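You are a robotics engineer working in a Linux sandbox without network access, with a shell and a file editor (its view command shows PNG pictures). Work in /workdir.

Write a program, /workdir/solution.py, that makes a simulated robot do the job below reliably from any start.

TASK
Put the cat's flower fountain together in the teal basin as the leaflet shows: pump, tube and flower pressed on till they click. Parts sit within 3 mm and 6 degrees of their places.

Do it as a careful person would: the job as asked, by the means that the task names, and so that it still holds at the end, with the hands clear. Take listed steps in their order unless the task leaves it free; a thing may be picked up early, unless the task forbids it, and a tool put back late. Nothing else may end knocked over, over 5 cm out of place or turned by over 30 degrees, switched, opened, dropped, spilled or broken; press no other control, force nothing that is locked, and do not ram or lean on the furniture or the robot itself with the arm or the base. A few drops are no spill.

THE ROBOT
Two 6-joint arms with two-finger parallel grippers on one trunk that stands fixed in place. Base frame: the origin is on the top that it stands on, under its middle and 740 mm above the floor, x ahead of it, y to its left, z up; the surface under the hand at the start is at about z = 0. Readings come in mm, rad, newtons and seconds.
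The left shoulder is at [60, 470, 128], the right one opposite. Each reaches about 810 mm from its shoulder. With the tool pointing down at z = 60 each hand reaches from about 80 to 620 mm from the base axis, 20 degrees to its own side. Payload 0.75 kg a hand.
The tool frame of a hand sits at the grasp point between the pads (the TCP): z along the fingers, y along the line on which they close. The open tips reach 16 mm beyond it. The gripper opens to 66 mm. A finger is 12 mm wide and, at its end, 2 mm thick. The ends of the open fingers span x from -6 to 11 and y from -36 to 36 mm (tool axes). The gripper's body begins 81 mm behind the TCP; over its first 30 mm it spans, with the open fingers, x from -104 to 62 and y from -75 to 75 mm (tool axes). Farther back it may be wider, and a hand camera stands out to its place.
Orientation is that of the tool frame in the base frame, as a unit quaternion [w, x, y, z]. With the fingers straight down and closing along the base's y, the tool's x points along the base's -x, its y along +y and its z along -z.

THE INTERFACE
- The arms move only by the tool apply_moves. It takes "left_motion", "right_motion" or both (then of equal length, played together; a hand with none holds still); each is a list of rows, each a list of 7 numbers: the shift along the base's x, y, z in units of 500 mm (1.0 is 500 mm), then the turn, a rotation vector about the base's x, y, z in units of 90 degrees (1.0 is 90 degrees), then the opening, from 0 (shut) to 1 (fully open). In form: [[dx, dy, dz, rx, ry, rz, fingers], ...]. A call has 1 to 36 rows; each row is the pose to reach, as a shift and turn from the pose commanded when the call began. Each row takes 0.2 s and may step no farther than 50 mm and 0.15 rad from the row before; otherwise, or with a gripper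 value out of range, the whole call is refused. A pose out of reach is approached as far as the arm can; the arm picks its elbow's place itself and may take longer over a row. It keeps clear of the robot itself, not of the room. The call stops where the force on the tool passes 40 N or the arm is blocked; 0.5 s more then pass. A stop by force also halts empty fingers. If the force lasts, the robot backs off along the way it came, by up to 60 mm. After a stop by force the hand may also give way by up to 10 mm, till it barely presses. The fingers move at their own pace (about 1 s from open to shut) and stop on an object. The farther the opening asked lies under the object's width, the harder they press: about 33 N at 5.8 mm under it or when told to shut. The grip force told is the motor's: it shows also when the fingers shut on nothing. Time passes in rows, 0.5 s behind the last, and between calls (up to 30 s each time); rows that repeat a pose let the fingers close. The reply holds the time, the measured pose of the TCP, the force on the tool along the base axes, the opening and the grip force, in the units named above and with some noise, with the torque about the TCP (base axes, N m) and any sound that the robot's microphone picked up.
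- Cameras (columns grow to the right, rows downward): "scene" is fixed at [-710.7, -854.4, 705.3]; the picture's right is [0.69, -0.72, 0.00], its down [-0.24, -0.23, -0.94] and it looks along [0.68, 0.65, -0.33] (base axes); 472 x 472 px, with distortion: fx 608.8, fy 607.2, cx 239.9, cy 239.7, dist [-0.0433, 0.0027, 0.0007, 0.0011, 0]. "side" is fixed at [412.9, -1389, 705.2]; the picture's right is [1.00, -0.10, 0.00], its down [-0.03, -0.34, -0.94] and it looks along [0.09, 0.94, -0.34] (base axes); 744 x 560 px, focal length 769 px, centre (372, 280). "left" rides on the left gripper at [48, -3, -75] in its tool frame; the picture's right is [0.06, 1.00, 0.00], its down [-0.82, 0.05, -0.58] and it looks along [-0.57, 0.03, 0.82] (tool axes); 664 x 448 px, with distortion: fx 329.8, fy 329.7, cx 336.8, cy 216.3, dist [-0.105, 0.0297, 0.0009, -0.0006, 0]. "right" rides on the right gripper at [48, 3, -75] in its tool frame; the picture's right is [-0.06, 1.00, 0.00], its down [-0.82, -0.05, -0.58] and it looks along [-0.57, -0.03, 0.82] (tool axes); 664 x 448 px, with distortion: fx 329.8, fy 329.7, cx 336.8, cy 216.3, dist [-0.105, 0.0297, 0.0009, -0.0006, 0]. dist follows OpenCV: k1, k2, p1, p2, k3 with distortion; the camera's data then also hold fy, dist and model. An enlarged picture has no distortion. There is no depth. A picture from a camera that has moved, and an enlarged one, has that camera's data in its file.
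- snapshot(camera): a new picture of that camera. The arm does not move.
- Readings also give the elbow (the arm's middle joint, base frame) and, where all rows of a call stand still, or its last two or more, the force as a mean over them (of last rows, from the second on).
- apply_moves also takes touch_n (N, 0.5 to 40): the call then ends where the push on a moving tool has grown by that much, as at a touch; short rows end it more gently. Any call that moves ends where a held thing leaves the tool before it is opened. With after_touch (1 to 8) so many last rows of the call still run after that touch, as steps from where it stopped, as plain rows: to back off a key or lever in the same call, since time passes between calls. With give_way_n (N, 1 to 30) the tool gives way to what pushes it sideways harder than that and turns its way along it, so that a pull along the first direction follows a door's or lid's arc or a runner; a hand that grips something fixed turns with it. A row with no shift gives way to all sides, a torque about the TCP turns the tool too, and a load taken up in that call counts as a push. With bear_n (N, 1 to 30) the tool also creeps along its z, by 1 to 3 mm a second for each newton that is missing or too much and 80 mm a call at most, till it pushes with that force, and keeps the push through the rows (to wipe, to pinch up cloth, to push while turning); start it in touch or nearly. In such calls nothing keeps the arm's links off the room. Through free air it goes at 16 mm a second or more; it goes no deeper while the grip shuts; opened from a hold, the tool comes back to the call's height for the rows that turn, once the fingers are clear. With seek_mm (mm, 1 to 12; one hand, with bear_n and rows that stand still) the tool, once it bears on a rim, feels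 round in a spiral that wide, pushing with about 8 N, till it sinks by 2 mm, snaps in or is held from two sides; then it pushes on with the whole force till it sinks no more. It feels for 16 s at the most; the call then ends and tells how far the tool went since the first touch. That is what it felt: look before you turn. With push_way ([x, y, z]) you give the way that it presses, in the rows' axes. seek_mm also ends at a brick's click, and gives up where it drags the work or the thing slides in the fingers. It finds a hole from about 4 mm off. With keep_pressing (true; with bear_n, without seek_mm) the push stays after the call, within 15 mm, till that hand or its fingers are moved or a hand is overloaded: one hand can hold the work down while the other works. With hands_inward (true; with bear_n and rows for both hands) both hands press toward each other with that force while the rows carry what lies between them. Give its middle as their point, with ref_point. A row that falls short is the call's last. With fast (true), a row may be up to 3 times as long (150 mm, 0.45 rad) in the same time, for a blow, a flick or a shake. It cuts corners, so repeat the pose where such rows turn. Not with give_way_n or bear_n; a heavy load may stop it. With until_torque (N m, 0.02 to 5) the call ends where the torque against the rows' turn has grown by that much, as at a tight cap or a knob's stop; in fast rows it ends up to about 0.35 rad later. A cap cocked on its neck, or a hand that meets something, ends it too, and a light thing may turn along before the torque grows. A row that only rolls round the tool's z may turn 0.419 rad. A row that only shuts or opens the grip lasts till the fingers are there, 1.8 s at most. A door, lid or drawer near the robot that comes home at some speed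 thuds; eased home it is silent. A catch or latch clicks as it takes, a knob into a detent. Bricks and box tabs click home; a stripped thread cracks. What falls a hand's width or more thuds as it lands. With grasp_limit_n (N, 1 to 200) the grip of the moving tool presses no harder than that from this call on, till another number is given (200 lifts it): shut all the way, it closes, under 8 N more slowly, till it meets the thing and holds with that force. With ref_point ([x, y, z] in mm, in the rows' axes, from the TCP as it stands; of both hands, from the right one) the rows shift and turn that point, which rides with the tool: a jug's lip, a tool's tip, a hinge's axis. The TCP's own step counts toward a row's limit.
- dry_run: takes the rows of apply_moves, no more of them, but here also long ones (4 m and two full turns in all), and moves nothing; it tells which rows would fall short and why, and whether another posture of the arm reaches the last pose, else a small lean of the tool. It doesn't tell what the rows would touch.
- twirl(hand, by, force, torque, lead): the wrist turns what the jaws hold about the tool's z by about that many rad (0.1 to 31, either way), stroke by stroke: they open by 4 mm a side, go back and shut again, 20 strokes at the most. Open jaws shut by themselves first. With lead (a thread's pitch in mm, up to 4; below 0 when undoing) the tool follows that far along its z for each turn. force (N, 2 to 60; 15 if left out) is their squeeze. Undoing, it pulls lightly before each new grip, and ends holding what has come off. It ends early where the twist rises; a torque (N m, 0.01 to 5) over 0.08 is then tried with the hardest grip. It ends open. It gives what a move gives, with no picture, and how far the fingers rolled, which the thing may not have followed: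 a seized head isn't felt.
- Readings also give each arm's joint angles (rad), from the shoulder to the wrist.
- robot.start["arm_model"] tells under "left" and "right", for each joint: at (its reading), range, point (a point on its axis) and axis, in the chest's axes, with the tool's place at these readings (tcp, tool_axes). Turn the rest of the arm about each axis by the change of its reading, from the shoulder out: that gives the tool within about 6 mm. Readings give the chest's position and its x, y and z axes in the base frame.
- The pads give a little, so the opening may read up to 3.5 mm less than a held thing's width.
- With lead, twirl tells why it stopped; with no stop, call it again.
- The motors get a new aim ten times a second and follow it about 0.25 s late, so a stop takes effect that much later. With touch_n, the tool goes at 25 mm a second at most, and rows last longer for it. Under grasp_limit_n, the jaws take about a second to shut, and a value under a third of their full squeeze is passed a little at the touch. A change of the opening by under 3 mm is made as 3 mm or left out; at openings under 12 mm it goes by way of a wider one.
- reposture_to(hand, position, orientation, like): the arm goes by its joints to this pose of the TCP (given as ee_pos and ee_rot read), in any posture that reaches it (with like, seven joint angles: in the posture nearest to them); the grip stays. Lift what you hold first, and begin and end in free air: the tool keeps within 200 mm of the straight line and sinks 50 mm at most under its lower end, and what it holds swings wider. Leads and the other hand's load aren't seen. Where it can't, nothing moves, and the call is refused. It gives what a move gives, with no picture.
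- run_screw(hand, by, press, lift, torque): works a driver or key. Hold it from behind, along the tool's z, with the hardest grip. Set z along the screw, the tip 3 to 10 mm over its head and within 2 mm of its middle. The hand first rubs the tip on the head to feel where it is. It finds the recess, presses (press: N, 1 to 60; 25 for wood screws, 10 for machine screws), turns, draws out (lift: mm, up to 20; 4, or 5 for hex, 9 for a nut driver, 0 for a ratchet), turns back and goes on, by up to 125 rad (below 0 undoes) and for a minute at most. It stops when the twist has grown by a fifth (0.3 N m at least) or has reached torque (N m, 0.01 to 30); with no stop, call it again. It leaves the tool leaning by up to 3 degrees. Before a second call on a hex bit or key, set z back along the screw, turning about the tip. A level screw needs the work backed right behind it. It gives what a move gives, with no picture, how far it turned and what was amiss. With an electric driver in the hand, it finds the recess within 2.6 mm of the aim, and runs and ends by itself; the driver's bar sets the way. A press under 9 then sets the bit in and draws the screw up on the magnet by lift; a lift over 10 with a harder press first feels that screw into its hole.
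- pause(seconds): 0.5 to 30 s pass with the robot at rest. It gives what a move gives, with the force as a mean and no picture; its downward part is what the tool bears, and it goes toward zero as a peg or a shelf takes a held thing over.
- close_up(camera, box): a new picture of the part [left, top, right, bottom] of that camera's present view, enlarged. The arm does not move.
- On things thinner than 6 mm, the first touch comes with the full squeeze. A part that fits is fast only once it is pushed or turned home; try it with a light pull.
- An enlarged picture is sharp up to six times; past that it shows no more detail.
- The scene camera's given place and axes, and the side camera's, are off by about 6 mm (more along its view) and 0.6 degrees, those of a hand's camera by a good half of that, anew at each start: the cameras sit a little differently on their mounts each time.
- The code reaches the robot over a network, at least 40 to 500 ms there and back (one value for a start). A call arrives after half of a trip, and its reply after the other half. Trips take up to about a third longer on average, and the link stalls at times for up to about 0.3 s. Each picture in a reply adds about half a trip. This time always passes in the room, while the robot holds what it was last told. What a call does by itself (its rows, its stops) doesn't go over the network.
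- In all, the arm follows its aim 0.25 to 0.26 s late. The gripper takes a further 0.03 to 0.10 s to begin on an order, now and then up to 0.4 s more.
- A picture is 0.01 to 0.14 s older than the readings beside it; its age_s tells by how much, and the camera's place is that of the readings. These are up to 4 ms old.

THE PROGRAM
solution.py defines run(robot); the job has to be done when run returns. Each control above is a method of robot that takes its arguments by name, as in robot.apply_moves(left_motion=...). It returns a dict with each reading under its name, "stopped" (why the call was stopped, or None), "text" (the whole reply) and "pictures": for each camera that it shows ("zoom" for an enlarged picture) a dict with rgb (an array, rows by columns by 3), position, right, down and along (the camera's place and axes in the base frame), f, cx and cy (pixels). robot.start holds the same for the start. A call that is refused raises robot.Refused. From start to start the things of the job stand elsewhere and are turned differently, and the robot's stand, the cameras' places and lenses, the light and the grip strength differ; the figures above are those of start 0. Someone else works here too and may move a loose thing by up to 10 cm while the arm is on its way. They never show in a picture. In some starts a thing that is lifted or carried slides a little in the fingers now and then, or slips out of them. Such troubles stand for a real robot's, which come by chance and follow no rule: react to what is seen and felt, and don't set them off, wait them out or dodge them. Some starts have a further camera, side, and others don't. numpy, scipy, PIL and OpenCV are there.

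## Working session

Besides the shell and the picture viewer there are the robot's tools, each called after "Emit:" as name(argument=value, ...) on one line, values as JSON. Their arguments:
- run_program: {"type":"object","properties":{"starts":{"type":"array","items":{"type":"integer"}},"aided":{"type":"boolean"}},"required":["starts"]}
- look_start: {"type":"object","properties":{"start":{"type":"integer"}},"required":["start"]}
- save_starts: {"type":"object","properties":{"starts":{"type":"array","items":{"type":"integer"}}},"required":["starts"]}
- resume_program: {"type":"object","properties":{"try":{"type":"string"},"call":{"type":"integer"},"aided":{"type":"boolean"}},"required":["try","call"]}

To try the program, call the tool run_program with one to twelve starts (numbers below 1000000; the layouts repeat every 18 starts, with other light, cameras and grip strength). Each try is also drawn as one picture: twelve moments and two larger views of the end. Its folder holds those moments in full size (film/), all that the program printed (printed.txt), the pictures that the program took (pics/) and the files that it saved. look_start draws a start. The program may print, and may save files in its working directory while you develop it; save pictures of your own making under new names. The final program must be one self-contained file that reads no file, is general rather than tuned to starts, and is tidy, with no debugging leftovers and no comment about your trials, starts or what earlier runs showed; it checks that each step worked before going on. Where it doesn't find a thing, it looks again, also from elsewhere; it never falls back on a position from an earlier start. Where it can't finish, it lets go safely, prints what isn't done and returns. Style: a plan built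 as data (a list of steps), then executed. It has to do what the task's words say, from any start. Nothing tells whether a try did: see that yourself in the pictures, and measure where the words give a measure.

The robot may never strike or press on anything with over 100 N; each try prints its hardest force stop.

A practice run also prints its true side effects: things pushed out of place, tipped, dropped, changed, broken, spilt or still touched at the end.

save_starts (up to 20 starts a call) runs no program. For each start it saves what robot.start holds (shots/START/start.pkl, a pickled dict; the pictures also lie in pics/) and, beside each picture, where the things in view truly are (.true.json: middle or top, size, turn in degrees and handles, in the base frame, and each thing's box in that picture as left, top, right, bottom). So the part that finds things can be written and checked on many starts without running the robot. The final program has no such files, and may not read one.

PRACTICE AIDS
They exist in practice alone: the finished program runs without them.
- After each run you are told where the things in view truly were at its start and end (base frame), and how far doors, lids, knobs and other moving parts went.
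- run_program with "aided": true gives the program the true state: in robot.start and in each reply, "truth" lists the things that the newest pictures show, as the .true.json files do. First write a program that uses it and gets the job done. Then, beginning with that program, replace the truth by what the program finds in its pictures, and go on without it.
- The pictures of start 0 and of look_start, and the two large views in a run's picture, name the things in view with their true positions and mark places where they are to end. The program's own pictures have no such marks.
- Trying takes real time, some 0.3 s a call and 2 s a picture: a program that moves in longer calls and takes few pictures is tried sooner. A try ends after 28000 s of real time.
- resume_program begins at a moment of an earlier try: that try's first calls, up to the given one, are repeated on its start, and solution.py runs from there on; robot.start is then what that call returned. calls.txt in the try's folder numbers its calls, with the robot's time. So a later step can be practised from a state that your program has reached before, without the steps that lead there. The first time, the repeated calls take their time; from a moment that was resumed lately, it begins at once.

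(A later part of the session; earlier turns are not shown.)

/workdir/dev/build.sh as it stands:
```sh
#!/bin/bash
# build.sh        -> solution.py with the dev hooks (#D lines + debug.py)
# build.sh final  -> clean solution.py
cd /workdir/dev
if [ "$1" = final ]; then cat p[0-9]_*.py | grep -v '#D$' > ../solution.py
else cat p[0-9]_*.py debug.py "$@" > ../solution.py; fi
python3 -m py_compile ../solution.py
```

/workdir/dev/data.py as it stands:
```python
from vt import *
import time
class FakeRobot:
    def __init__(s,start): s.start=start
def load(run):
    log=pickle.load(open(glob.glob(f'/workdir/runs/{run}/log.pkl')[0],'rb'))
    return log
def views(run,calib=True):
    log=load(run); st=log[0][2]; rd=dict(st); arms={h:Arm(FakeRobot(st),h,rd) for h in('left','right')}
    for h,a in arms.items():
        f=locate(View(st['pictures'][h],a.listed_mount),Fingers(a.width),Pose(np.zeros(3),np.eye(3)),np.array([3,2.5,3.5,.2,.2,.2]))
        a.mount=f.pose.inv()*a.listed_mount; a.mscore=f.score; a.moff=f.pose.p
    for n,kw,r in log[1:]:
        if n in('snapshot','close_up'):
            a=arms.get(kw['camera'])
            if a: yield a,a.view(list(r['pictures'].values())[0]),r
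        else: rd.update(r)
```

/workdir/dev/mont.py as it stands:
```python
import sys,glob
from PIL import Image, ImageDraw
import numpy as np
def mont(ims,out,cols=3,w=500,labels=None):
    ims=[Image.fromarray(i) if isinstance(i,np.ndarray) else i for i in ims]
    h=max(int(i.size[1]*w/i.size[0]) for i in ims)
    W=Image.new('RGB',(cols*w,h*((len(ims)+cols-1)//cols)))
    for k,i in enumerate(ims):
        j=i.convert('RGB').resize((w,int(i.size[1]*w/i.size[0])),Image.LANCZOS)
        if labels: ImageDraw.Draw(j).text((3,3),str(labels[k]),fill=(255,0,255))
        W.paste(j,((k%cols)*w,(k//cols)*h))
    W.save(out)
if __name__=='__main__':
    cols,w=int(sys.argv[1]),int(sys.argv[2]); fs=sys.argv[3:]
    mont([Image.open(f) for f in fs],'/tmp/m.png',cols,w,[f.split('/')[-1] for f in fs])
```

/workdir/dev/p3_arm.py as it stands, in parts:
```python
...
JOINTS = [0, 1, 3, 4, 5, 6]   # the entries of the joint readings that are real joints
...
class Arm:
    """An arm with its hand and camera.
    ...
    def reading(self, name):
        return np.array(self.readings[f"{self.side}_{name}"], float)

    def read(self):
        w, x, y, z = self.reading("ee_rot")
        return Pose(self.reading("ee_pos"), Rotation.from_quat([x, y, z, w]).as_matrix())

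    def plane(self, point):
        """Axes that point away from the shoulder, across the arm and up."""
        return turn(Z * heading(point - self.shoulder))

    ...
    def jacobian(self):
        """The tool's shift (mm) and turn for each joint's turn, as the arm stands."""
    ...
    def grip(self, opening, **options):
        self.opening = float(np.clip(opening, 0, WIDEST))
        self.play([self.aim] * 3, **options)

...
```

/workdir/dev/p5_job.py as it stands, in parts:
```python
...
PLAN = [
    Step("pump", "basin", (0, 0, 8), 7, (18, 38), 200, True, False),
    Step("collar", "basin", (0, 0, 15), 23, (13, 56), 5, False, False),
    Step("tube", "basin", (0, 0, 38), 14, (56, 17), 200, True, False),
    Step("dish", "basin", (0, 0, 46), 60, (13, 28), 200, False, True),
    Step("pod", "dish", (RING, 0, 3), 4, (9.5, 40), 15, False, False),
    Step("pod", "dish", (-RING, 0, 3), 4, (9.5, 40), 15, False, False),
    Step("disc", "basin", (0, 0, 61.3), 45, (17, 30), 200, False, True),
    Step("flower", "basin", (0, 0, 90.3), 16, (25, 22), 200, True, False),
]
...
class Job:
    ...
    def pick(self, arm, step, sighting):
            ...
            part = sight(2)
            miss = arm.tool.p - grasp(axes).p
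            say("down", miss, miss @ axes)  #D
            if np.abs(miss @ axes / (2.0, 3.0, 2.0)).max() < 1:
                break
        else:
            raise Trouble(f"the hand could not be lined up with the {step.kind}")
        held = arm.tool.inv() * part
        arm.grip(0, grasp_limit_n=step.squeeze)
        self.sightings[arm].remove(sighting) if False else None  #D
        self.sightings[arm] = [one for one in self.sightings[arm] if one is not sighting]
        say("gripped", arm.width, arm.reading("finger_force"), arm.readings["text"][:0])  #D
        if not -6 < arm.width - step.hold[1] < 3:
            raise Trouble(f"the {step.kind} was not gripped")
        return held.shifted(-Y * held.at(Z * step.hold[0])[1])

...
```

```bash
cd /workdir/runs/009_start3; ls film; python3 ../../dev/mont.py 3 520 d013* d014* d015* d019* d022* d025*; python3 - <<'E'
import pickle
L=pickle.load(open('log.pkl','rb'))
print(L[23][2]['text']); print(L[56][2]['text']); print(L[37][2].keys())
E
```

```text
00_0s.png
01_5s.png
02_12s.png
03_24s.png
04_30s.png
05_37s.png
06_42s.png
07_48s.png
08_54s.png
09_65s.png
10_72s.png
11_75s.png
time_s: 29.8
left_ee_pos: [201.7, 91.4, 35.4]
left_ee_rot: [0.078, 0.545, 0.833, -0.047]
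left_contact_force: [0.0, 1.2, 3.6]
left_mean force: [0.51, 0.26, 2.92]
left_torque: [0.02, -0.14, 0.03]
left_width: 36.8
left_finger_force: 29.1
left_joint angles: [1.222, 0.225, 0.0, 1.969, -0.028, 0.768, 0.08]
left_elbow: [102.9, 352.0, 406.9]
right_ee_pos: [322.0, -373.7, 231.4]
right_ee_rot: [-0.004, -0.172, 0.985, 0.007]
right_contact_force: [0.7, 0.2, -0.5]
right_mean force: [0.68, 0.66, 0.1]
right_torque: [-0.03, -0.01, -0.04]
right_width: 66.1
right_finger_force: 0.1
right_joint angles: [0.342, -0.262, 0.0, 1.84, 0.016, 1.569, -0.005]
right_elbow: [41.1, -477.0, 432.8]
left joints allow a turn about the tool's z of: [3.142, -2.967]
chest position: [-0.1, 0.2, 128.0]
chest axes: [[1.0, 0.0, 0.0], [0.0, 1.0, 0.0], [0.0, 0.0, 1.0]]
head pan, tilt: [-0.175, 1.145]
time_s: 74.8
left_ee_pos: [279.3, 115.8, 28.6]
left_ee_rot: [0.071, 0.545, 0.834, -0.048]
left_contact_force: [-0.5, 0.7, 1.1]
left_mean force: [-0.34, 0.67, 1.57]
left_torque: [-0.06, -0.02, 0.03]
left_width: 48.6
left_finger_force: 2.5
left_joint angles: [1.004, 0.276, 0.0, 1.916, 0.038, 0.78, -0.18]
left_elbow: [135.2, 353.0, 400.1]
right_ee_pos: [321.5, -374.0, 232.1]
right_ee_rot: [-0.002, -0.172, 0.985, 0.008]
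right_contact_force: [0.2, -0.2, -0.5]
right_mean force: [0.07, 0.13, -0.02]
right_torque: [-0.03, 0.0, -0.01]
right_width: 66.1
right_finger_force: 0.0
right_joint angles: [0.34, -0.264, 0.0, 1.84, 0.016, 1.569, -0.007]
right_elbow: [40.0, -477.1, 433.0]
left joints allow a turn about the tool's z of: [2.793, -3.142]
chest position: [-0.1, 0.2, 128.0]
chest axes: [[1.0, 0.0, 0.0], [0.0, 1.0, 0.0], [0.0, 0.0, 1.0]]
head pan, tilt: [-0.175, 1.145]
dict_keys(['stopped', 'text', 'time_s', 'left_ee_pos', 'left_ee_rot', 'left_contact_force', 'left_torque', 'left_width', 'left_finger_force', 'left_joint angles', 'left_elbow', 'right_ee_pos', 'right_ee_rot', 'right_contact_force', 'right_torque', 'right_width', 'right_finger_force', 'right_joint angles', 'right_elbow', "left joints allow a turn about the tool's z of", 'chest position', 'chest axes', 'head pan, tilt', 'heard', 'truth', 'pictures'])
```

View /tmp/m.png

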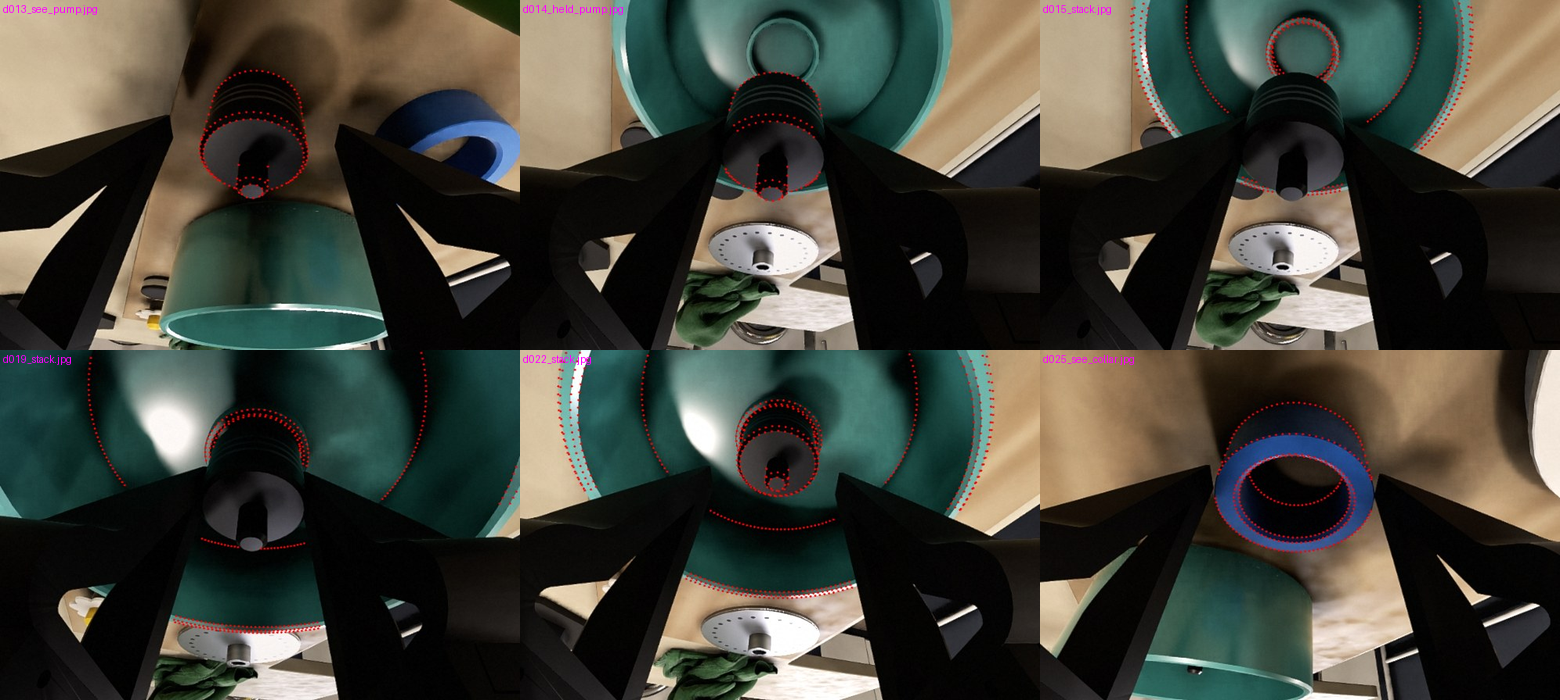

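View /workdir/runs/009_start3/film.png

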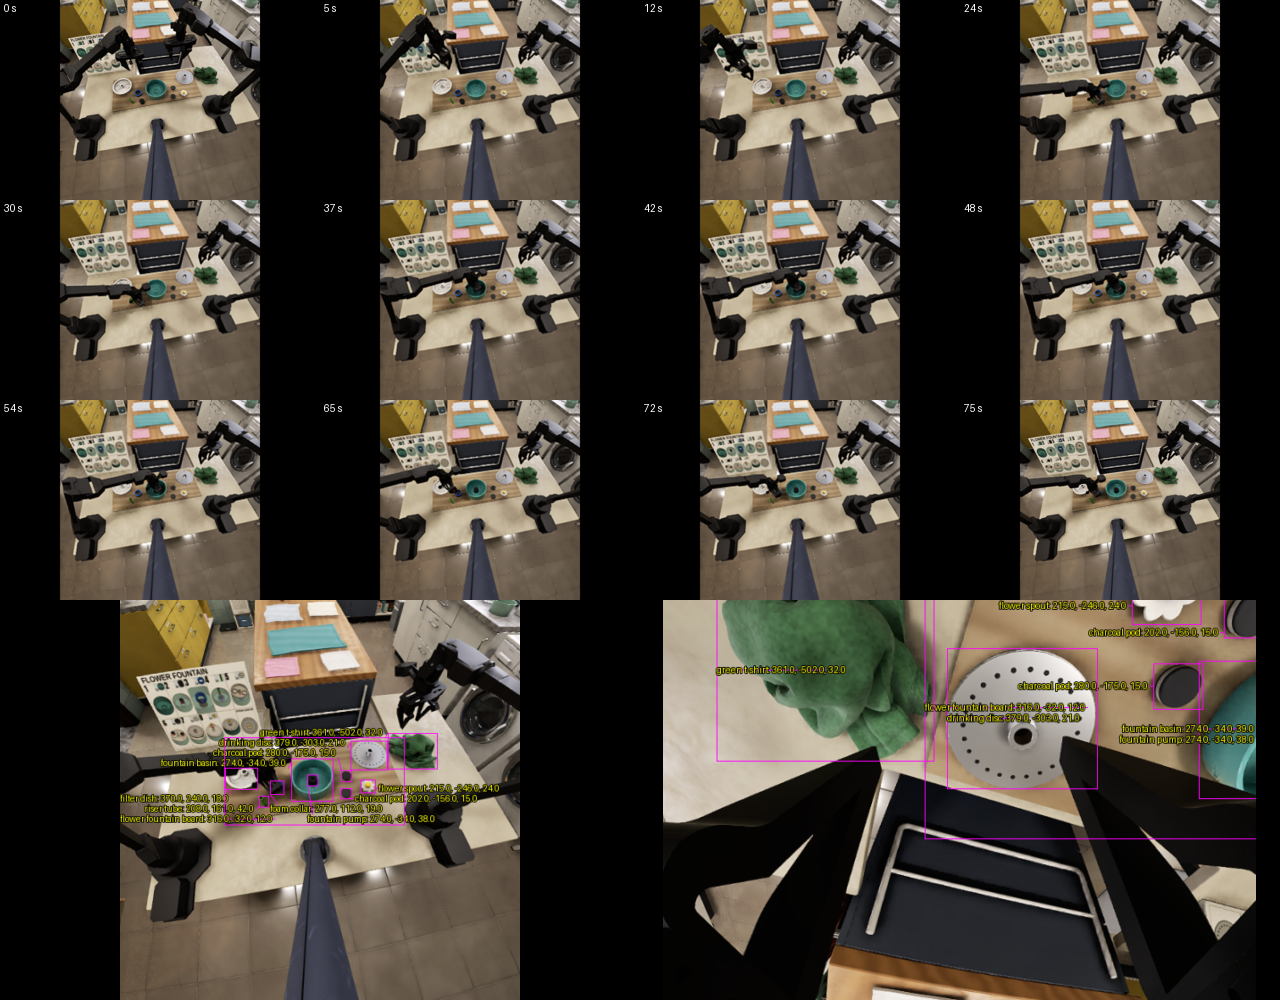

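```bash
cd /workdir; cat > solution.py <<'E'
import numpy as np, cv2
def run(robot):
    n=0
    def show(tag,r):
        nonlocal n
        p=robot.snapshot(camera="left"); n+=1
        cv2.imwrite("c%d.png"%n,np.array(p["pictures"]["left"]["rgb"])[20:300,170:500,::-1])
        print(tag,r["left_width"],r["left_finger_force"],r["stopped"],[(t["centre"],t["size"],t["tilt"]) for t in p["truth"] if "collar" in t["name"]])
    for w in (59,55.5,52.4):
        show(w,robot.apply_moves(left_motion=[[0,0,0,0,0,0,w/66]]*4))
    show("lift",robot.apply_moves(left_motion=[[0,0,k*.01,0,0,0,w/66] for k in range(1,8)]))
    for w in (49,44,38):
        show(w,robot.apply_moves(left_motion=[[0,0,0,0,0,0,w/66]]*4))
    show(0,robot.apply_moves(left_motion=[[0,0,0,0,0,0,0]]*4,grasp_limit_n=12))
E
```

```text
(no output)
```

Emit:
resume_program(try="009_start3", call=55, aided=true)

```text
start 3: the program ran to its end; ended at 87 s after 16 calls; force stops 0; side effects: none; picture: runs/010_start3/film.png
truly, at the start (base frame, mm): fountain basin middle [274.0, -33.0, 39.0], turned -89.0 degrees; foam collar middle [279.0, 112.0, 19.0], turned -89.0 degrees; filter dish middle [370.0, 241.0, 18.0], turned -89.0 degrees; charcoal pod middle [202.0, -156.0, 15.0], turned -89.0 degrees; charcoal pod middle [280.0, -175.0, 15.0], turned -89.0 degrees; drinking disc middle [379.0, -303.0, 21.0], turned -89.0 degrees; fountain pump middle [198.0, 88.0, 30.0], turned -89.0 degrees; riser tube middle [208.0, 161.0, 42.0], turned -89.0 degrees; flower spout middle [215.0, -246.0, 24.0], turned -89.0 degrees; flower fountain board middle [316.0, -32.0, 12.0], turned -89.0 degrees; water purifier board middle [310.0, 70.0, -168.0], turned -90.0 degrees; green t-shirt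 middle [361.0, -502.0, 32.0], its own corners (two of the hem, then the upper outer ends) [[365.0, -581.0, 1.0], [357.0, -509.0, 1.0], [459.0, -453.0, 1.0], [284.0, -557.0, 1.0]], the middle of its top edge [383.0, -418.0, 5.0], 20% lying open; flower fountain leaflet middle [662.0, 367.0, 133.0], turned -91.0 degrees
truly, at the end (base frame, mm): fountain basin middle [274.0, -34.0, 39.0], turned -89.0 degrees; foam collar middle [275.0, 115.0, 19.0], turned -90.0 degrees; filter dish middle [370.0, 240.0, 18.0], turned -89.0 degrees; charcoal pod middle [202.0, -156.0, 15.0], turned -89.0 degrees; charcoal pod middle [280.0, -175.0, 15.0], turned -89.0 degrees; drinking disc middle [379.0, -303.0, 21.0], turned -89.0 degrees; fountain pump middle [274.0, -34.0, 38.0], turned -89.0 degrees; riser tube middle [208.0, 161.0, 42.0], turned -89.0 degrees; flower spout middle [215.0, -246.0, 24.0], turned -89.0 degrees; flower fountain board middle [316.0, -32.0, 12.0], turned -89.0 degrees; green t-shirt middle [361.0, -502.0, 32.0], its own corners (two of the hem, then the upper outer ends) [[365.0, -581.0, 1.0], [357.0, -509.0, 1.0], [459.0, -453.0, 1.0], [284.0, -557.0, 1.0]], the middle of its top edge [383.0, -418.0, 5.0], 20% lying open; water purifier board middle [310.0, 70.0, -168.0], turned -90.0 degrees; packing board middle [310.0, 70.0, -296.0], turned 90.0 degrees; resin cartridge middle [422.0, -205.0, -142.0], turned -90.0 degrees
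59 58.8 0.1 None [([279.0, 112.0, 19.0], [56.0, 56.0, 22.0], 0)]
55.5 56.0 0.1 None [([277.0, 112.0, 19.0], [56.0, 56.0, 22.0], 0)]
52.4 52.5 0.8 stopped in row 2 (left hand): the held thing left the tool; the commanded pose is now the measured one [([277.0, 112.0, 19.0], [56.0, 56.0, 22.0], 0)]
lift 52.5 1.2 None [([275.0, 115.0, 46.0], [56.0, 56.0, 22.0], 0)]
49 47.2 1.9 stopped in row 2 (left hand): the held thing left the tool; the commanded pose is now the measured one [([275.0, 115.0, 46.0], [56.0, 56.0, 22.0], 1)]
44 44.1 0.0 None [([275.0, 115.0, 19.0], [56.0, 56.0, 22.0], 0)]
38 38.1 0.0 None [([275.0, 115.0, 19.0], [56.0, 56.0, 22.0], 0)]
0 0.0 15.4 None [([275.0, 115.0, 19.0], [56.0, 56.0, 22.0], 0)]
```

```bash
cd /workdir/runs/010_start3; python3 ../../dev/mont.py 4 400 c?.png; cat calls.txt | tail -18
```

```text
54 71.8 s apply_moves
55 71.9 s snapshot
56 73.6 s apply_moves
57 73.7 s snapshot
58 75.2 s apply_moves
59 75.4 s snapshot
60 76.8 s apply_moves
61 76.9 s snapshot
62 79.0 s apply_moves
63 79.1 s snapshot
64 80.2 s apply_moves
65 80.3 s snapshot
66 82.0 s apply_moves
67 82.1 s snapshot
68 83.8 s apply_moves
69 83.9 s snapshot
70 87.2 s apply_moves
71 87.3 s snapshot
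```

View /tmp/m.png

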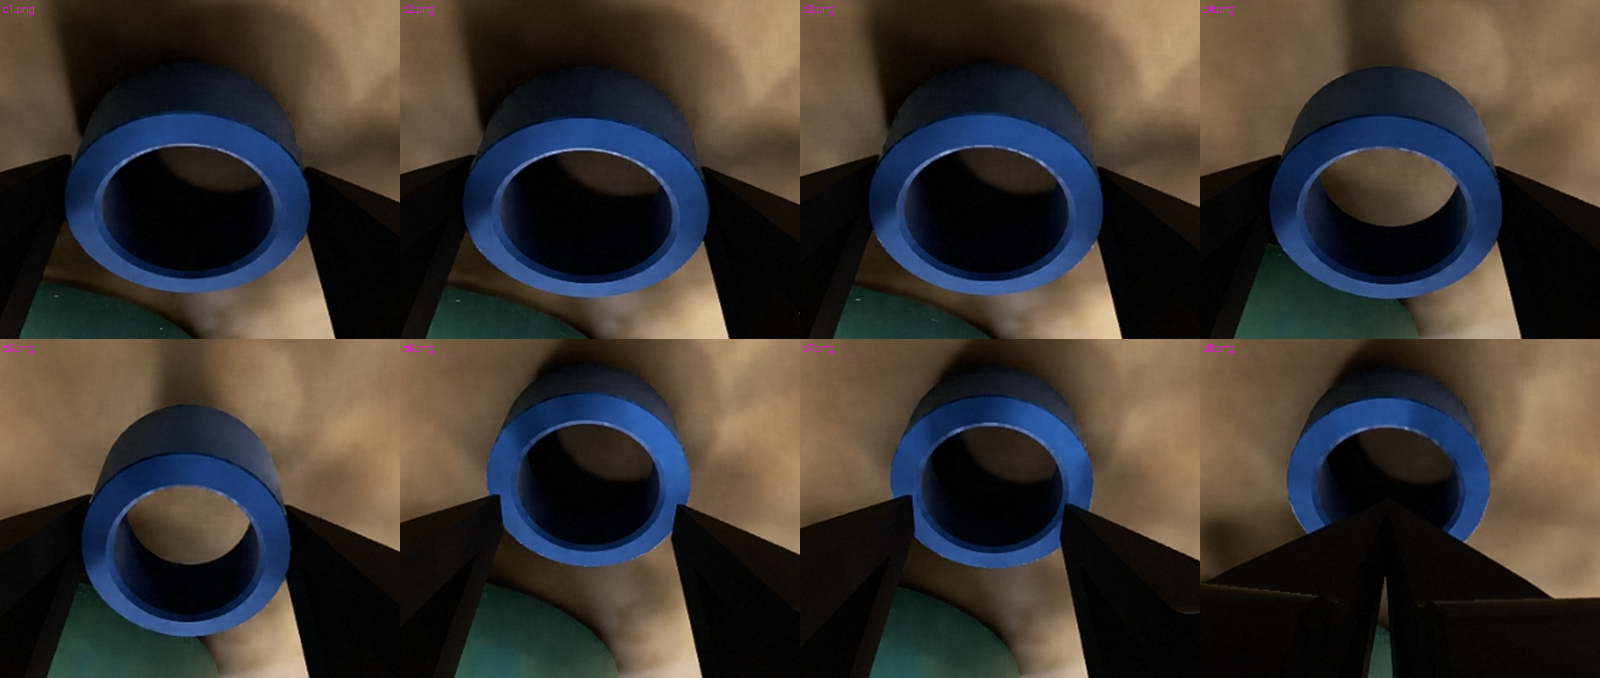

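```bash
cd /workdir/dev; python3 - <<'E'
s=open('p5_job.py').read()
s=s.replace('(18, 38), 200,','(18, 38), 38,').replace('(13, 56), 5,','(13, 56), 2,').replace('(56, 17), 200,','(56, 17), 17,').replace('(13, 28), 200,','(13, 28), 28,').replace('(9.5, 40), 15,','(9.5, 40), 4,').replace('(17, 30), 200,','(17, 30), 30,').replace('(25, 22), 200,','(25, 22), 22,')
s=s.replace("arm.grip(0, grasp_limit_n=step.squeeze)","arm.grip(step.hold[1] - step.squeeze)")
s=s.replace("        self.sightings[arm].remove(sighting) if False else None  #D\n","")
open('p5_job.py','w').write(s)
E
./build.sh
```

```text
(no output)
```

Emit:
run_program(starts=[3], aided=true)

```text
start 3: the program crashed; ended at 168 s after 127 calls; force stops 0; side effects: cf tray is still touched; picture: runs/011_start3/film.png
truly, at the start (base frame, mm): fountain basin middle [274.0, -33.0, 39.0], turned -89.0 degrees; foam collar middle [279.0, 112.0, 19.0], turned -89.0 degrees; filter dish middle [370.0, 241.0, 18.0], turned -89.0 degrees; charcoal pod middle [202.0, -156.0, 15.0], turned -89.0 degrees; charcoal pod middle [280.0, -175.0, 15.0], turned -89.0 degrees; drinking disc middle [379.0, -303.0, 21.0], turned -89.0 degrees; fountain pump middle [198.0, 88.0, 30.0], turned -89.0 degrees; riser tube middle [208.0, 161.0, 42.0], turned -89.0 degrees; flower spout middle [215.0, -246.0, 24.0], turned -89.0 degrees; flower fountain board middle [316.0, -32.0, 12.0], turned -89.0 degrees; water purifier board middle [310.0, 70.0, -168.0], turned -90.0 degrees; green t-shirt middle [361.0, -502.0, 32.0], its own corners (two of the hem, then the upper outer ends) [[365.0, -581.0, 1.0], [357.0, -509.0, 1.0], [459.0, -453.0, 1.0], [284.0, -557.0, 1.0]], the middle of its top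 edge [383.0, -418.0, 5.0], 20% lying open; flower fountain leaflet middle [662.0, 367.0, 133.0], turned -91.0 degrees
truly, at the end (base frame, mm): fountain basin middle [274.0, -34.0, 39.0], turned -89.0 degrees; foam collar middle [274.0, -33.0, 34.0], turned -90.0 degrees; filter dish middle [369.0, 240.0, 18.0], turned -89.0 degrees; charcoal pod middle [202.0, -156.0, 15.0], turned -89.0 degrees; charcoal pod middle [280.0, -175.0, 15.0], turned -89.0 degrees; drinking disc middle [379.0, -303.0, 21.0], turned -89.0 degrees; fountain pump middle [274.0, -34.0, 38.0], turned -82.0 degrees; riser tube middle [274.0, -34.0, 80.0], turned -83.0 degrees; flower spout middle [215.0, -246.0, 24.0], turned -89.0 degrees; green t-shirt middle [361.0, -502.0, 32.0], its own corners (two of the hem, then the upper outer ends) [[365.0, -581.0, 1.0], [357.0, -509.0, 1.0], [459.0, -453.0, 1.0], [284.0, -557.0, 1.0]], the middle of its top edge [383.0, -418.0, 5.0], 20% lying open; water purifier board middle [310.0, 70.0, -168.0], turned -90.0 degrees; flower fountain board middle [316.0, -32.0, 12.0], turned -89.0 degrees; flower fountain leaflet middle [662.0, 367.0, 133.0], turned -91.0 degrees; packing board middle [310.0, 70.0, -296.0], turned 90.0 degrees; resin cartridge middle [422.0, -205.0, -142.0], turned -90.0 degrees
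Traceback (most recent call last):
  File "solution.py", line 987, in run
    job.do(step, sorted({later.kind for later in PLAN[i:]}))
    ~~~~~~^^^^^^^^^^^^^^^^^^^^^^^^^^^^^^^^^^^^^^^^^^^^^^^^^^
  File "solution.py", line 966, in do
    held = self.place(arm, step, held)
  File "solution.py", line 946, in place
    plane = eye.plane(self.basin[eye].p)
                      ~~~~~~~~~~^^^^^
KeyError: <<run_path>.Arm object at 0x7f61f89e8050>
```

```bash
cd /workdir/runs/011_start3; sed -n '/gripped 36/,$p' log.txt | cut -c1-170
```

```text
 23 gripped 36.8 28.6 
 27   [14] held pump score 0.82 seen 247 moved [ 0.1 -0.2 -0.8] turned [-0.4 -0.2 -0.0] 
 27   [15] stack score 0.79 seen 1364 moved [-0.6  0.9 -0.3] turned [ 0.0 -0.1 -0.0] 
 29   [16] held pump score 0.77 seen 248 moved [0.0 0.3 0.2] turned [ 0.2 -0.1 -0.0] 
 29   [17] stack score 0.78 seen 1123 moved [-0.0 -0.1  0.1] turned [0.1 0.1 0.0] 
 32   [18] held pump score 0.75 seen 244 moved [-0.1  0.0 -0.1] turned [0.1 0.1 0.0] 
 32   [19] stack score 0.75 seen 855 moved [-0.0  0.0  0.1] turned [ 0.1  0.0 -0.0] 
 32 over [0.1 0.5 4.0] tilt 0.7 [([0.0, 1.0, 10.0], [26.0, 71.0], 1)]
 32 start [ 0.1  0.5 11.0] tilt [ 0.6  0.2 -0.0] F [-0.3  0.7  0.2] w 36.4 []
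 33 down  7.0 [ 0.8 -0.6  8.3] tilt [0.4 0.1 0.0] F [-0.4 -0.3  0.4] w 36.4 []
 34 down  3.0 [-0.3 -0.9  4.2] tilt [0.4 0.1 0.0] F [0.5 0.2 1.8] w 36.4 []
 35 down -1.0 [-0.1 -0.8  1.3] tilt [0.3 0.0 0.0] F [ 0.4 -0.4  1.6] w 36.4 []
 36 down -5.0 [ 0.1 -1.1  1.0] tilt [0.3 0.0 0.0] F [-0.3  1.9  9.4] w 36.4 []
 37 press 5 [ 0.2 -1.0  0.9] tilt [ 0.2 -0.0  0.0] F [-0.7  3.6 12.3] w 36.4 []
 38 press 10 [ 0.2 -1.1  0.9] tilt [ 0.1 -0.1  0.1] F [-0.2  2.9 17.7] w 36.4 []
 39 press 15 [ 0.2 -1.0  0.7] tilt [0.3 0.0 0.0] F [ 0.0  3.2 21.0] w 36.4 []
 40 SOUND heard snap
 40 press 20 [ 0.2 -0.3 -0.3] tilt [0.5 0.1 0.2] F [-1.5  5.3 22.8] w 36.4 ['heard: snap']
 41 press 25 [ 0.3 -0.3 -0.4] tilt [0.5 0.1 0.2] F [-1.3  3.5 30.2] w 36.4 []
 42 eased [ 0.2 -0.4 -0.5] tilt [ 0.4 -0.0  0.2] F [-0.3  2.3  5.2] w 36.4 []
 43   [20] held pump score 0.72 seen 243 moved [-0.0 -0.2  0.2] turned [-0.7 -0.1 -0.0] 
 43   [21] stack score 0.67 seen 705 moved [ 0.1 -0.3 -0.2] turned [ 0.0  0.1 -0.0] 
 43 seated by sight [-0.0  0.0 -0.1] slid [-0.2 -0.1 -0.2] [([0.0, 0.0, -1.0], [16.0, 60.0], 0)]
 46   [22] stack score 0.78 seen 1790 moved [ 0.0 -0.3  0.4] turned [-0.1 -0.1 -0.0] 
 46 done pump [([0.0, 0.0, -1.0], [16.0, 60.0], 0)]
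 46 pick collar yaw -67 lean 12 got -67 clear 13
 50   [23] see collar score 0.82 seen 663 moved [ 0.2 -1.9 -1.6] turned [-0.0  0.1  0.0] 
 53   [24] see collar score 0.80 seen 680 moved [-0.2  0.1  0.1] turned [-0.2  0.1  0.0] 
 53 above [-5.6  0.2 -0.0] [ 0.4 -0.4 24.5]
 55   [25] see collar score 0.83 seen 752 moved [-0.0  0.1 -0.4] turned [-0.3  0.2  0.0] 
 55 down [ 0.4 -0.0  0.6] [-0.3  0.4 -0.6]
 56 STOPPED stopped in row 3 (left hand): the held thing left the tool; the commanded pose is now the measured one
 56 gripped 53.5 0.5 
 60   [26] held collar score 0.75 seen 540 moved [ 1.2 -3.0 -1.6] turned [-2.2 -0.6 -0.0] 
 60   [27] stack score 0.74 seen 1495 moved [-0.2  0.1 -0.3] turned [-0.1 -0.0  0.0] 
 62   [28] held collar score 0.76 seen 543 moved [ 0.2 -0.3 -0.2] turned [-0.5 -0.3 -0.0] 
 62   [29] stack score 0.79 seen 1425 moved [-0.1 -0.2  0.3] turned [ 0.1  0.0 -0.0] 
 66   [30] held collar score 0.77 seen 542 moved [-0.0  0.0  0.0] turned [ 0.0  0.0 -0.0] 
 66   [31] stack score 0.79 seen 1295 moved [0.4 0.3 0.1] turned [-0.0 -0.0 -0.0] 
 66 over [-1.3  0.4  5.9] tilt 0.4 [([-2.0, 3.0, 27.0], [54.0, 78.0], 2)]
 69   [32] held collar score 0.77 seen 545 moved [0.0 0.0 0.0] turned [ 0.0 -0.0 -0.0] 
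 69   [33] stack score 0.79 seen 1286 moved [-0.1 -0.2 -0.1] turned [ 0.0  0.0 -0.0] 
 69 over [-0.3  0.4  5.3] tilt 0.2 [([-1.0, 2.0, 26.0], [53.0, 78.0], 3)]
 69 start [-0.3  0.4 28.3] tilt [ 0.1 -0.1  0.0] F [-0.9  1.8  0.7] w 53.5 []
 70 down 24.3 [ 0.5 -1.9 25.9] tilt [-0.4 -0.3 -0.1] F [ 0.8 -0.2  0.9] w 53.5 []
 71 down 20.3 [-0.0 -1.0 21.2] tilt [-0.2 -0.3 -0.2] F [ 0.3 -0.5  1.2] w 53.5 []
 72 down 16.3 [ 0.4 -1.9 18.1] tilt [-0.4 -0.3 -0.2] F [-0.1 -0.8  2.2] w 53.5 []
 73 down 12.3 [ 0.5 -1.6 14.1] tilt [-0.3 -0.4 -0.2] F [ 1.2 -0.3  1.9] w 53.9 []
 74 down  8.3 [ 0.6 -1.4  9.1] tilt [-0.3 -0.4 -0.2] F [ 0.7 -1.3  2.1] w 53.9 []
 75 down  4.3 [ 0.5 -1.9  5.9] tilt [-0.3 -0.4 -0.1] F [ 1.0 -0.4  0.5] w 53.9 []
 76 down  0.3 [ 0.6 -2.2  2.4] tilt [-0.4 -0.5 -0.1] F [0.2 0.2 1.7] w 53.9 []
 77 down -3.7 [ 0.6 -1.7 -0.8] tilt [-0.6 -0.6 -0.0] F [-0.2 -1.5  3.0] w 54.2 []
 78 down -7.7 [ 0.6 -1.7 -4.6] tilt [-0.4 -0.6 -0.0] F [ 0.5 -0.9  2.5] w 53.9 []
 79   [34] held collar score 0.65 seen 715 moved [ 0.1 -0.5  1.7] turned [-2.0 -0.3 -0.0] 
 79   [35] stack score 0.74 seen 897 moved [-0.2  0.1 -0.1] turned [0.1 0.1 0.0] 
 79 seated by sight [ 0.7 -1.3 -2.9] slid [-0.7 -0.1 -1.6] [([0.0, 0.0, -5.0], [23.0, 45.0], 0)]
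 82   [36] stack score 0.77 seen 2162 moved [0.0 0.2 0.3] turned [-0.2 -0.1  0.0] 
 82 done collar [([0.0, 0.0, -5.0], [23.0, 45.0], 0)]
 82 pick tube yaw -67 lean 16 got -67 clear 62
 86   [37] see tube score 0.70 seen 269 moved [ 0.1 -0.3 -1.4] turned [ 0.4 -0.1 -0.0] 
 89   [38] see tube score 0.72 seen 293 moved [ 0.2 -0.3 -0.9] turned [ 0.4 -0.0 -0.0] 
 89 above [-6.5 -0.5 -0.0] [-0.7  0.4 25.8]
 91   [39] see tube score 0.81 seen 297 moved [-0.1 -0.3 -0.1] turned [ 0.3  0.1 -0.0] 
 91 down [-0.9  0.1  1.2] [ 0.1 -0.8 -1.2]
 92 gripped 15.7 28.4 
 96   [40] held tube score 0.86 seen 220 moved [ 2.3 -3.6  0.7] turned [-3.4 -2.3 -0.0] 
 96   [41] stack score 0.79 seen 1871 moved [ 0.1 -0.4 -0.5] turned [-0.0  0.0  0.0] 
 98   [42] held tube score 0.83 seen 219 moved [-0.0  0.0 -0.0] turned [0.0 0.0 0.0] 
 98   [43] stack score 0.78 seen 1781 moved [-0.3  0.3 -0.1] turned [-0.1 -0.1 -0.0] 
101   [44] held tube score 0.83 seen 221 moved [ 0.0 -0.1 -0.0] turned [-0.0 -0.0  0.0] 
101   [45] stack score 0.79 seen 1726 moved [ 0.3 -0.2 -0.2] turned [ 0.0  0.0 -0.0] 
101 over [-0.3 -0.3  4.7] tilt 0.5 [([0.0, 0.0, 59.0], [64.0, 132.0], 1)]
101 start [-0.3 -0.3 18.7] tilt [-0.3 -0.4  0.0] F [-0.4  0.7  1.1] w 15.7 []
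102 down 14.7 [-0.2 -0.2 13.6] tilt [-0.2 -0.4  0.0] F [-0.1 -0.7  1.0] w 15.7 []
103 down 10.7 [-0.3 -0.7 11.0] tilt [-0.3 -0.5  0.0] F [ 0.1 -0.8  0.2] w 15.7 []
104 down  6.7 [-0.3 -1.1  7.3] tilt [-0.3 -0.5  0.0] F [ 0.5 -0.9  1.1] w 15.7 []
105 down  2.7 [-0.4 -1.0  3.0] tilt [-0.3 -0.5  0.0] F [ 0.9 -0.7  0.7] w 15.7 []
106 down -1.3 [-0.4 -1.1  1.7] tilt [-0.4 -0.6  0.0] F [0.5 0.3 7.7] w 15.7 []
107 down -5.3 [ 0.6 -2.4  1.2] tilt [-0.8 -0.7 -0.1] F [0.2 0.6 9.9] w 15.7 []
108 press 5 [ 0.6 -2.5  1.1] tilt [-1.0 -0.9 -0.0] F [ 0.2  1.6 10.8] w 15.7 []
109 SOUND heard snap
109 press 10 [ 0.6 -1.9  0.2] tilt [-1.0 -0.9 -0.1] F [ 0.1  1.7 16.4] w 15.7 ['heard: snap']
110 press 15 [ 0.6 -1.8  0.2] tilt [-1.0 -0.8 -0.0] F [ 0.1 -0.1 23.1] w 15.7 []
111 press 20 [ 0.6 -1.8  0.1] tilt [-1.0 -0.8 -0.0] F [-1.5  3.4 25.0] w 15.7 []
112 press 25 [ -0.0  -0.5 -10.9] tilt [ 0.4 -0.3 -0.1] F [ 0.9  0.4 22.6] w 15.7 []
113 eased [ -0.1  -0.4 -11.0] tilt [ 0.3 -0.2 -0.1] F [ 2.6 -3.1  3.9] w 15.7 []
114   [46] held tube score 0.90 seen 215 moved [-0.4  0.1 11.5] turned [-0.1  0.3  0.0] 
114   [47] stack score 0.77 seen 1764 moved [-0.2 -0.3  0.3] turned [-0.0  0.0 -0.0] 
114 seated by sight [0.0 0.1 0.3] slid [ -2.3  -0.3 -11.3] [([0.0, 1.0, 41.0], [46.0, 114.0], 0)]
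117   [48] stack score 0.78 seen 2405 moved [-0.0  0.4  0.2] turned [ 0.3  0.1 -0.0] 
117 done tube [([0.0, 0.0, 41.0], [46.0, 114.0], 0)]
117 pick dish yaw -67 lean 16 got -67 clear 104
121   [49] see dish score 0.88 seen 1622 moved [-1.5 -3.8 -1.6] turned [-0.4 -0.0 -0.3] 
124   [50] see dish score 0.86 seen 1441 moved [ 0.0 -0.3 -0.4] turned [-0.1 -0.0 -0.1] 
124 above [-6.3 -0.8 -0.0] [-1.0  0.3 25.3]
126   [51] see dish score 0.86 seen 1615 moved [ 0.1 -0.3  0.0] turned [-0.0  0.0  0.1] 
126 down [-0.7 -0.3 -0.3] [ 0.1 -0.8  0.2]
127 gripped 26.9 29.6 
```

```bash
cd /workdir/dev; cat > /tmp/a.py <<'E'
import sys; sys.path.insert(0,'/workdir/dev')
from data import *
log=load('011_start3'); st=log[0][2]; rd=dict(st); a=Arm(FakeRobot(st),'left',rd)
prev=None
np.set_printoptions(precision=1,floatmode='fixed')
for i,(n,kw,r) in enumerate(log):
    if n!='apply_moves' or 'left_motion' not in kw: continue
    rd.update(r); q=a.reading('joint angles')[JOINTS]; J=a.jacobian(); t=a.read()
    if prev is not None and (30<=i<=36 or 63<=i<=78 or 99<=i<=107):
        rows=np.array(kw['left_motion']); d=np.r_[rows[-1,:3]*500,rows[-1,3:6]*np.pi/2]
        P=a.plane(t.p)
        tail=np.r_[(rows[-1,:3]-rows[-4,:3])*500,0,0,0] if len(rows)>4 else d
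        print(i,len(rows),'cmd',d[:3]@P,'got',(t.p-prev[1].p)@P,'dq cmd',np.linalg.solve(J,d)*1000,'got',(q-prev[0])*1000,'tail',np.linalg.solve(J,tail)*1000)
    prev=q,t
E
python3 /tmp/a.py
```

```text
30 8 cmd [ 1.4 -0.5 -7.6] got [ 1.2  0.3 -9.2] dq cmd [ -0.5  13.0   3.2   4.2 -16.8  -1.9] got [  0.0  14.0   7.0   0.0 -20.0   0.0] tail [ 11.7  36.8  -2.8  -2.3 -33.9  12.8]
31 8 cmd [ 0.2 -0.8  1.6] got [-0.1 -0.6  0.8] dq cmd [ 1.6 -1.0 -4.0 -0.3  4.9  1.6] got [ 0.0  0.0 -5.0  0.0  6.0  0.0] tail [ 11.7  36.6  -2.5  -2.2 -34.0  12.8]
33 2 cmd [ 0.0  0.0 -4.0] got [ 1.3  0.2 -2.7] dq cmd [ -0.0   4.3   6.2  -0.1 -10.5   0.1] got [  2.0   5.0   1.0  -1.0 -10.0   2.0] tail [ -0.0   4.3   6.2  -0.1 -10.5   0.1]
34 2 cmd [ 0.0  0.0 -4.0] got [-0.2 -1.1 -4.1] dq cmd [ -0.0   4.5   6.0  -0.1 -10.5   0.1] got [  2.0   4.0   7.0   0.0 -10.0   2.0] tail [ -0.0   4.5   6.0  -0.1 -10.5   0.1]
35 2 cmd [ 0.0  0.0 -4.0] got [-0.0  0.2 -2.9] dq cmd [ -0.0   4.6   5.8  -0.1 -10.4   0.1] got [  0.0   3.0   7.0  -2.0 -11.0   0.0] tail [ -0.0   4.6   5.8  -0.1 -10.4   0.1]
36 2 cmd [ 0.0  0.0 -4.0] got [ 0.4  0.1 -0.3] dq cmd [ -0.0   4.6   5.8  -0.1 -10.4   0.1] got [ 0.0  0.0  2.0  0.0 -3.0  0.0] tail [ -0.0   4.6   5.8  -0.1 -10.4   0.1]
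63 7 cmd [ -2.8  -2.6 -11.5] got [ -2.8  -1.6 -11.4] dq cmd [  4.6   6.7  26.4   0.3 -22.0   4.9] got [  4.0   3.0  31.0  -2.0 -28.0   5.0] tail [ 11.5  33.7   2.0  -1.9 -35.4  12.8]
64 8 cmd [-0.1 -1.0 -0.1] got [-0.1 -2.2 -1.5] dq cmd [ 1.8 -0.1  0.5 -0.3 -0.4  1.9] got [ 3.0  2.0  2.0  0.0 -1.0  3.0] tail [ 11.5  34.0   1.4  -1.9 -35.2  12.7]
65 8 cmd [0.0 0.8 1.0] got [-1.0  0.7  2.3] dq cmd [-1.6 -0.8 -1.9  0.2  2.7 -1.7] got [-2.0 -5.0  4.0  0.0  1.0 -1.0] tail [ 11.6  33.8   1.9  -1.9 -35.5  12.8]
67 8 cmd [ 0.6  0.8 -0.6] got [-0.4  1.8 -2.0] dq cmd [-1.2  1.9 -1.3 -1.0 -1.7 -0.9] got [-3.0  3.0 -2.0  0.0  6.0 -4.0] tail [ 11.6  33.8   1.7  -1.8 -35.3  12.8]
68 8 cmd [ 1.3 -0.8  1.1] got [ 0.9 -1.2  1.3] dq cmd [  1.6   4.2 -11.4  -0.2   7.2   1.5] got [  2.0   4.0 -12.0   0.0   8.0   4.0] tail [ 11.5  33.6   1.9  -1.7 -35.3  12.7]
70 2 cmd [ 0.0  0.0 -4.0] got [ 2.4 -0.2 -2.4] dq cmd [ -0.0   3.3   7.7  -0.1 -11.1   0.2] got [  1.0   5.0   1.0   0.0 -15.0   0.0] tail [ -0.0   3.3   7.7  -0.1 -11.1   0.2]
71 2 cmd [ 0.0  0.0 -4.0] got [-1.0 -0.1 -4.7] dq cmd [ -0.0   3.6   7.4  -0.1 -10.9   0.2] got [  0.0   3.0  13.0   0.0 -13.0   0.0] tail [ -0.0   3.6   7.4  -0.1 -10.9   0.2]
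72 2 cmd [ 0.0  0.0 -4.0] got [ 1.0  0.0 -3.1] dq cmd [ -0.0   3.6   7.2  -0.1 -10.9   0.2] got [ 0.0  6.0  0.0  0.0 -6.0  0.0] tail [ -0.0   3.6   7.2  -0.1 -10.9   0.2]
73 2 cmd [ 0.0  0.0 -4.0] got [-0.2  0.2 -4.0] dq cmd [ -0.0   3.8   7.0  -0.1 -10.8   0.2] got [  0.0   1.0  10.0   0.0 -13.0   0.0] tail [ -0.0   3.8   7.0  -0.1 -10.8   0.2]
74 2 cmd [ 0.0  0.0 -4.0] got [-0.1  0.2 -5.0] dq cmd [ -0.0   4.0   6.7  -0.1 -10.7   0.3] got [  0.0   4.0   9.0  -2.0 -12.0   1.0] tail [ -0.0   4.0   6.7  -0.1 -10.7   0.3]
75 2 cmd [ 0.0  0.0 -4.0] got [ 0.4 -0.3 -3.2] dq cmd [ -0.0   4.1   6.5  -0.1 -10.6   0.3] got [  0.0   3.0   5.0   0.0 -10.0   0.0] tail [ -0.0   4.1   6.5  -0.1 -10.6   0.3]
76 2 cmd [ 0.0  0.0 -4.0] got [ 0.3 -0.0 -3.5] dq cmd [ -0.0   4.2   6.3  -0.1 -10.5   0.3] got [ 0.0  5.0  4.0 -1.0 -9.0  0.0] tail [ -0.0   4.2   6.3  -0.1 -10.5   0.3]
77 2 cmd [ 0.0  0.0 -4.0] got [-0.5  0.2 -3.2] dq cmd [ -0.0   4.3   6.1  -0.1 -10.4   0.3] got [  0.0   0.0  12.0   0.0 -16.0   0.0] tail [ -0.0   4.3   6.1  -0.1 -10.4   0.3]
78 2 cmd [ 0.0  0.0 -4.0] got [ 0.0  0.0 -3.8] dq cmd [ -0.0   4.5   5.9  -0.1 -10.3   0.3] got [ 0.0  6.0  3.0  0.0 -9.0  0.0] tail [ -0.0   4.5   5.9  -0.1 -10.3   0.3]
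99 8 cmd [-1.6 -0.9 -6.9] got [-3.0 -0.6 -6.6] dq cmd [  1.7  -5.8  33.2  -0.3 -30.0   0.4] got [  1.0 -11.0  40.0  -2.0 -29.0   2.0] tail [ 11.9  26.4  15.8  -2.6 -42.2  12.7]
100 8 cmd [ 1.4 -0.3 -0.3] got [ 1.7 -0.5 -0.8] dq cmd [ 0.6  5.7 -8.5 -0.1  2.8  0.6] got [  0.0   7.0 -12.0   0.0   3.0   0.0] tail [ 11.9  26.3  15.9  -2.6 -42.1  12.6]
102 2 cmd [ 0.0  0.0 -4.0] got [-0.1  0.1 -5.1] dq cmd [ -0.0   1.7  10.5  -0.0 -12.2   0.1] got [  0.0   2.0  14.0   0.0 -16.0   0.0] tail [ -0.0   1.7  10.5  -0.0 -12.2   0.1]
103 2 cmd [ 0.0  0.0 -4.0] got [ 0.4 -0.3 -2.6] dq cmd [ -0.0   1.9  10.2  -0.0 -12.1   0.1] got [ 2.0  2.0  7.0  0.0 -8.0  1.0] tail [ -0.0   1.9  10.2  -0.0 -12.1   0.1]
104 2 cmd [ 0.0  0.0 -4.0] got [ 0.4 -0.2 -3.7] dq cmd [ -0.0   2.0  10.0  -0.0 -12.0   0.1] got [  0.0   3.0   7.0   0.0 -11.0   0.0] tail [ -0.0   2.0  10.0  -0.0 -12.0   0.1]
105 2 cmd [ 0.0  0.0 -4.0] got [-0.1 -0.1 -4.3] dq cmd [ -0.0   2.2   9.7  -0.0 -11.9   0.1] got [  0.0   2.0  12.0   0.0 -14.0   0.0] tail [ -0.0   2.2   9.7  -0.0 -11.9   0.1]
106 2 cmd [ 0.0  0.0 -4.0] got [ 0.1 -0.0 -1.3] dq cmd [ -0.0   2.3   9.6  -0.0 -11.9   0.1] got [ 0.0  0.0  4.0 -2.0 -7.0  0.0] tail [ -0.0   2.3   9.6  -0.0 -11.9   0.1]
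107 2 cmd [ 0.0  0.0 -4.0] got [ 1.6  0.4 -0.5] dq cmd [ -0.0   2.3   9.5  -0.0 -11.9   0.1] got [  0.0   0.0   3.0   0.0 -10.0   0.0] tail [ -0.0   2.3   9.5  -0.0 -11.9   0.1]
```

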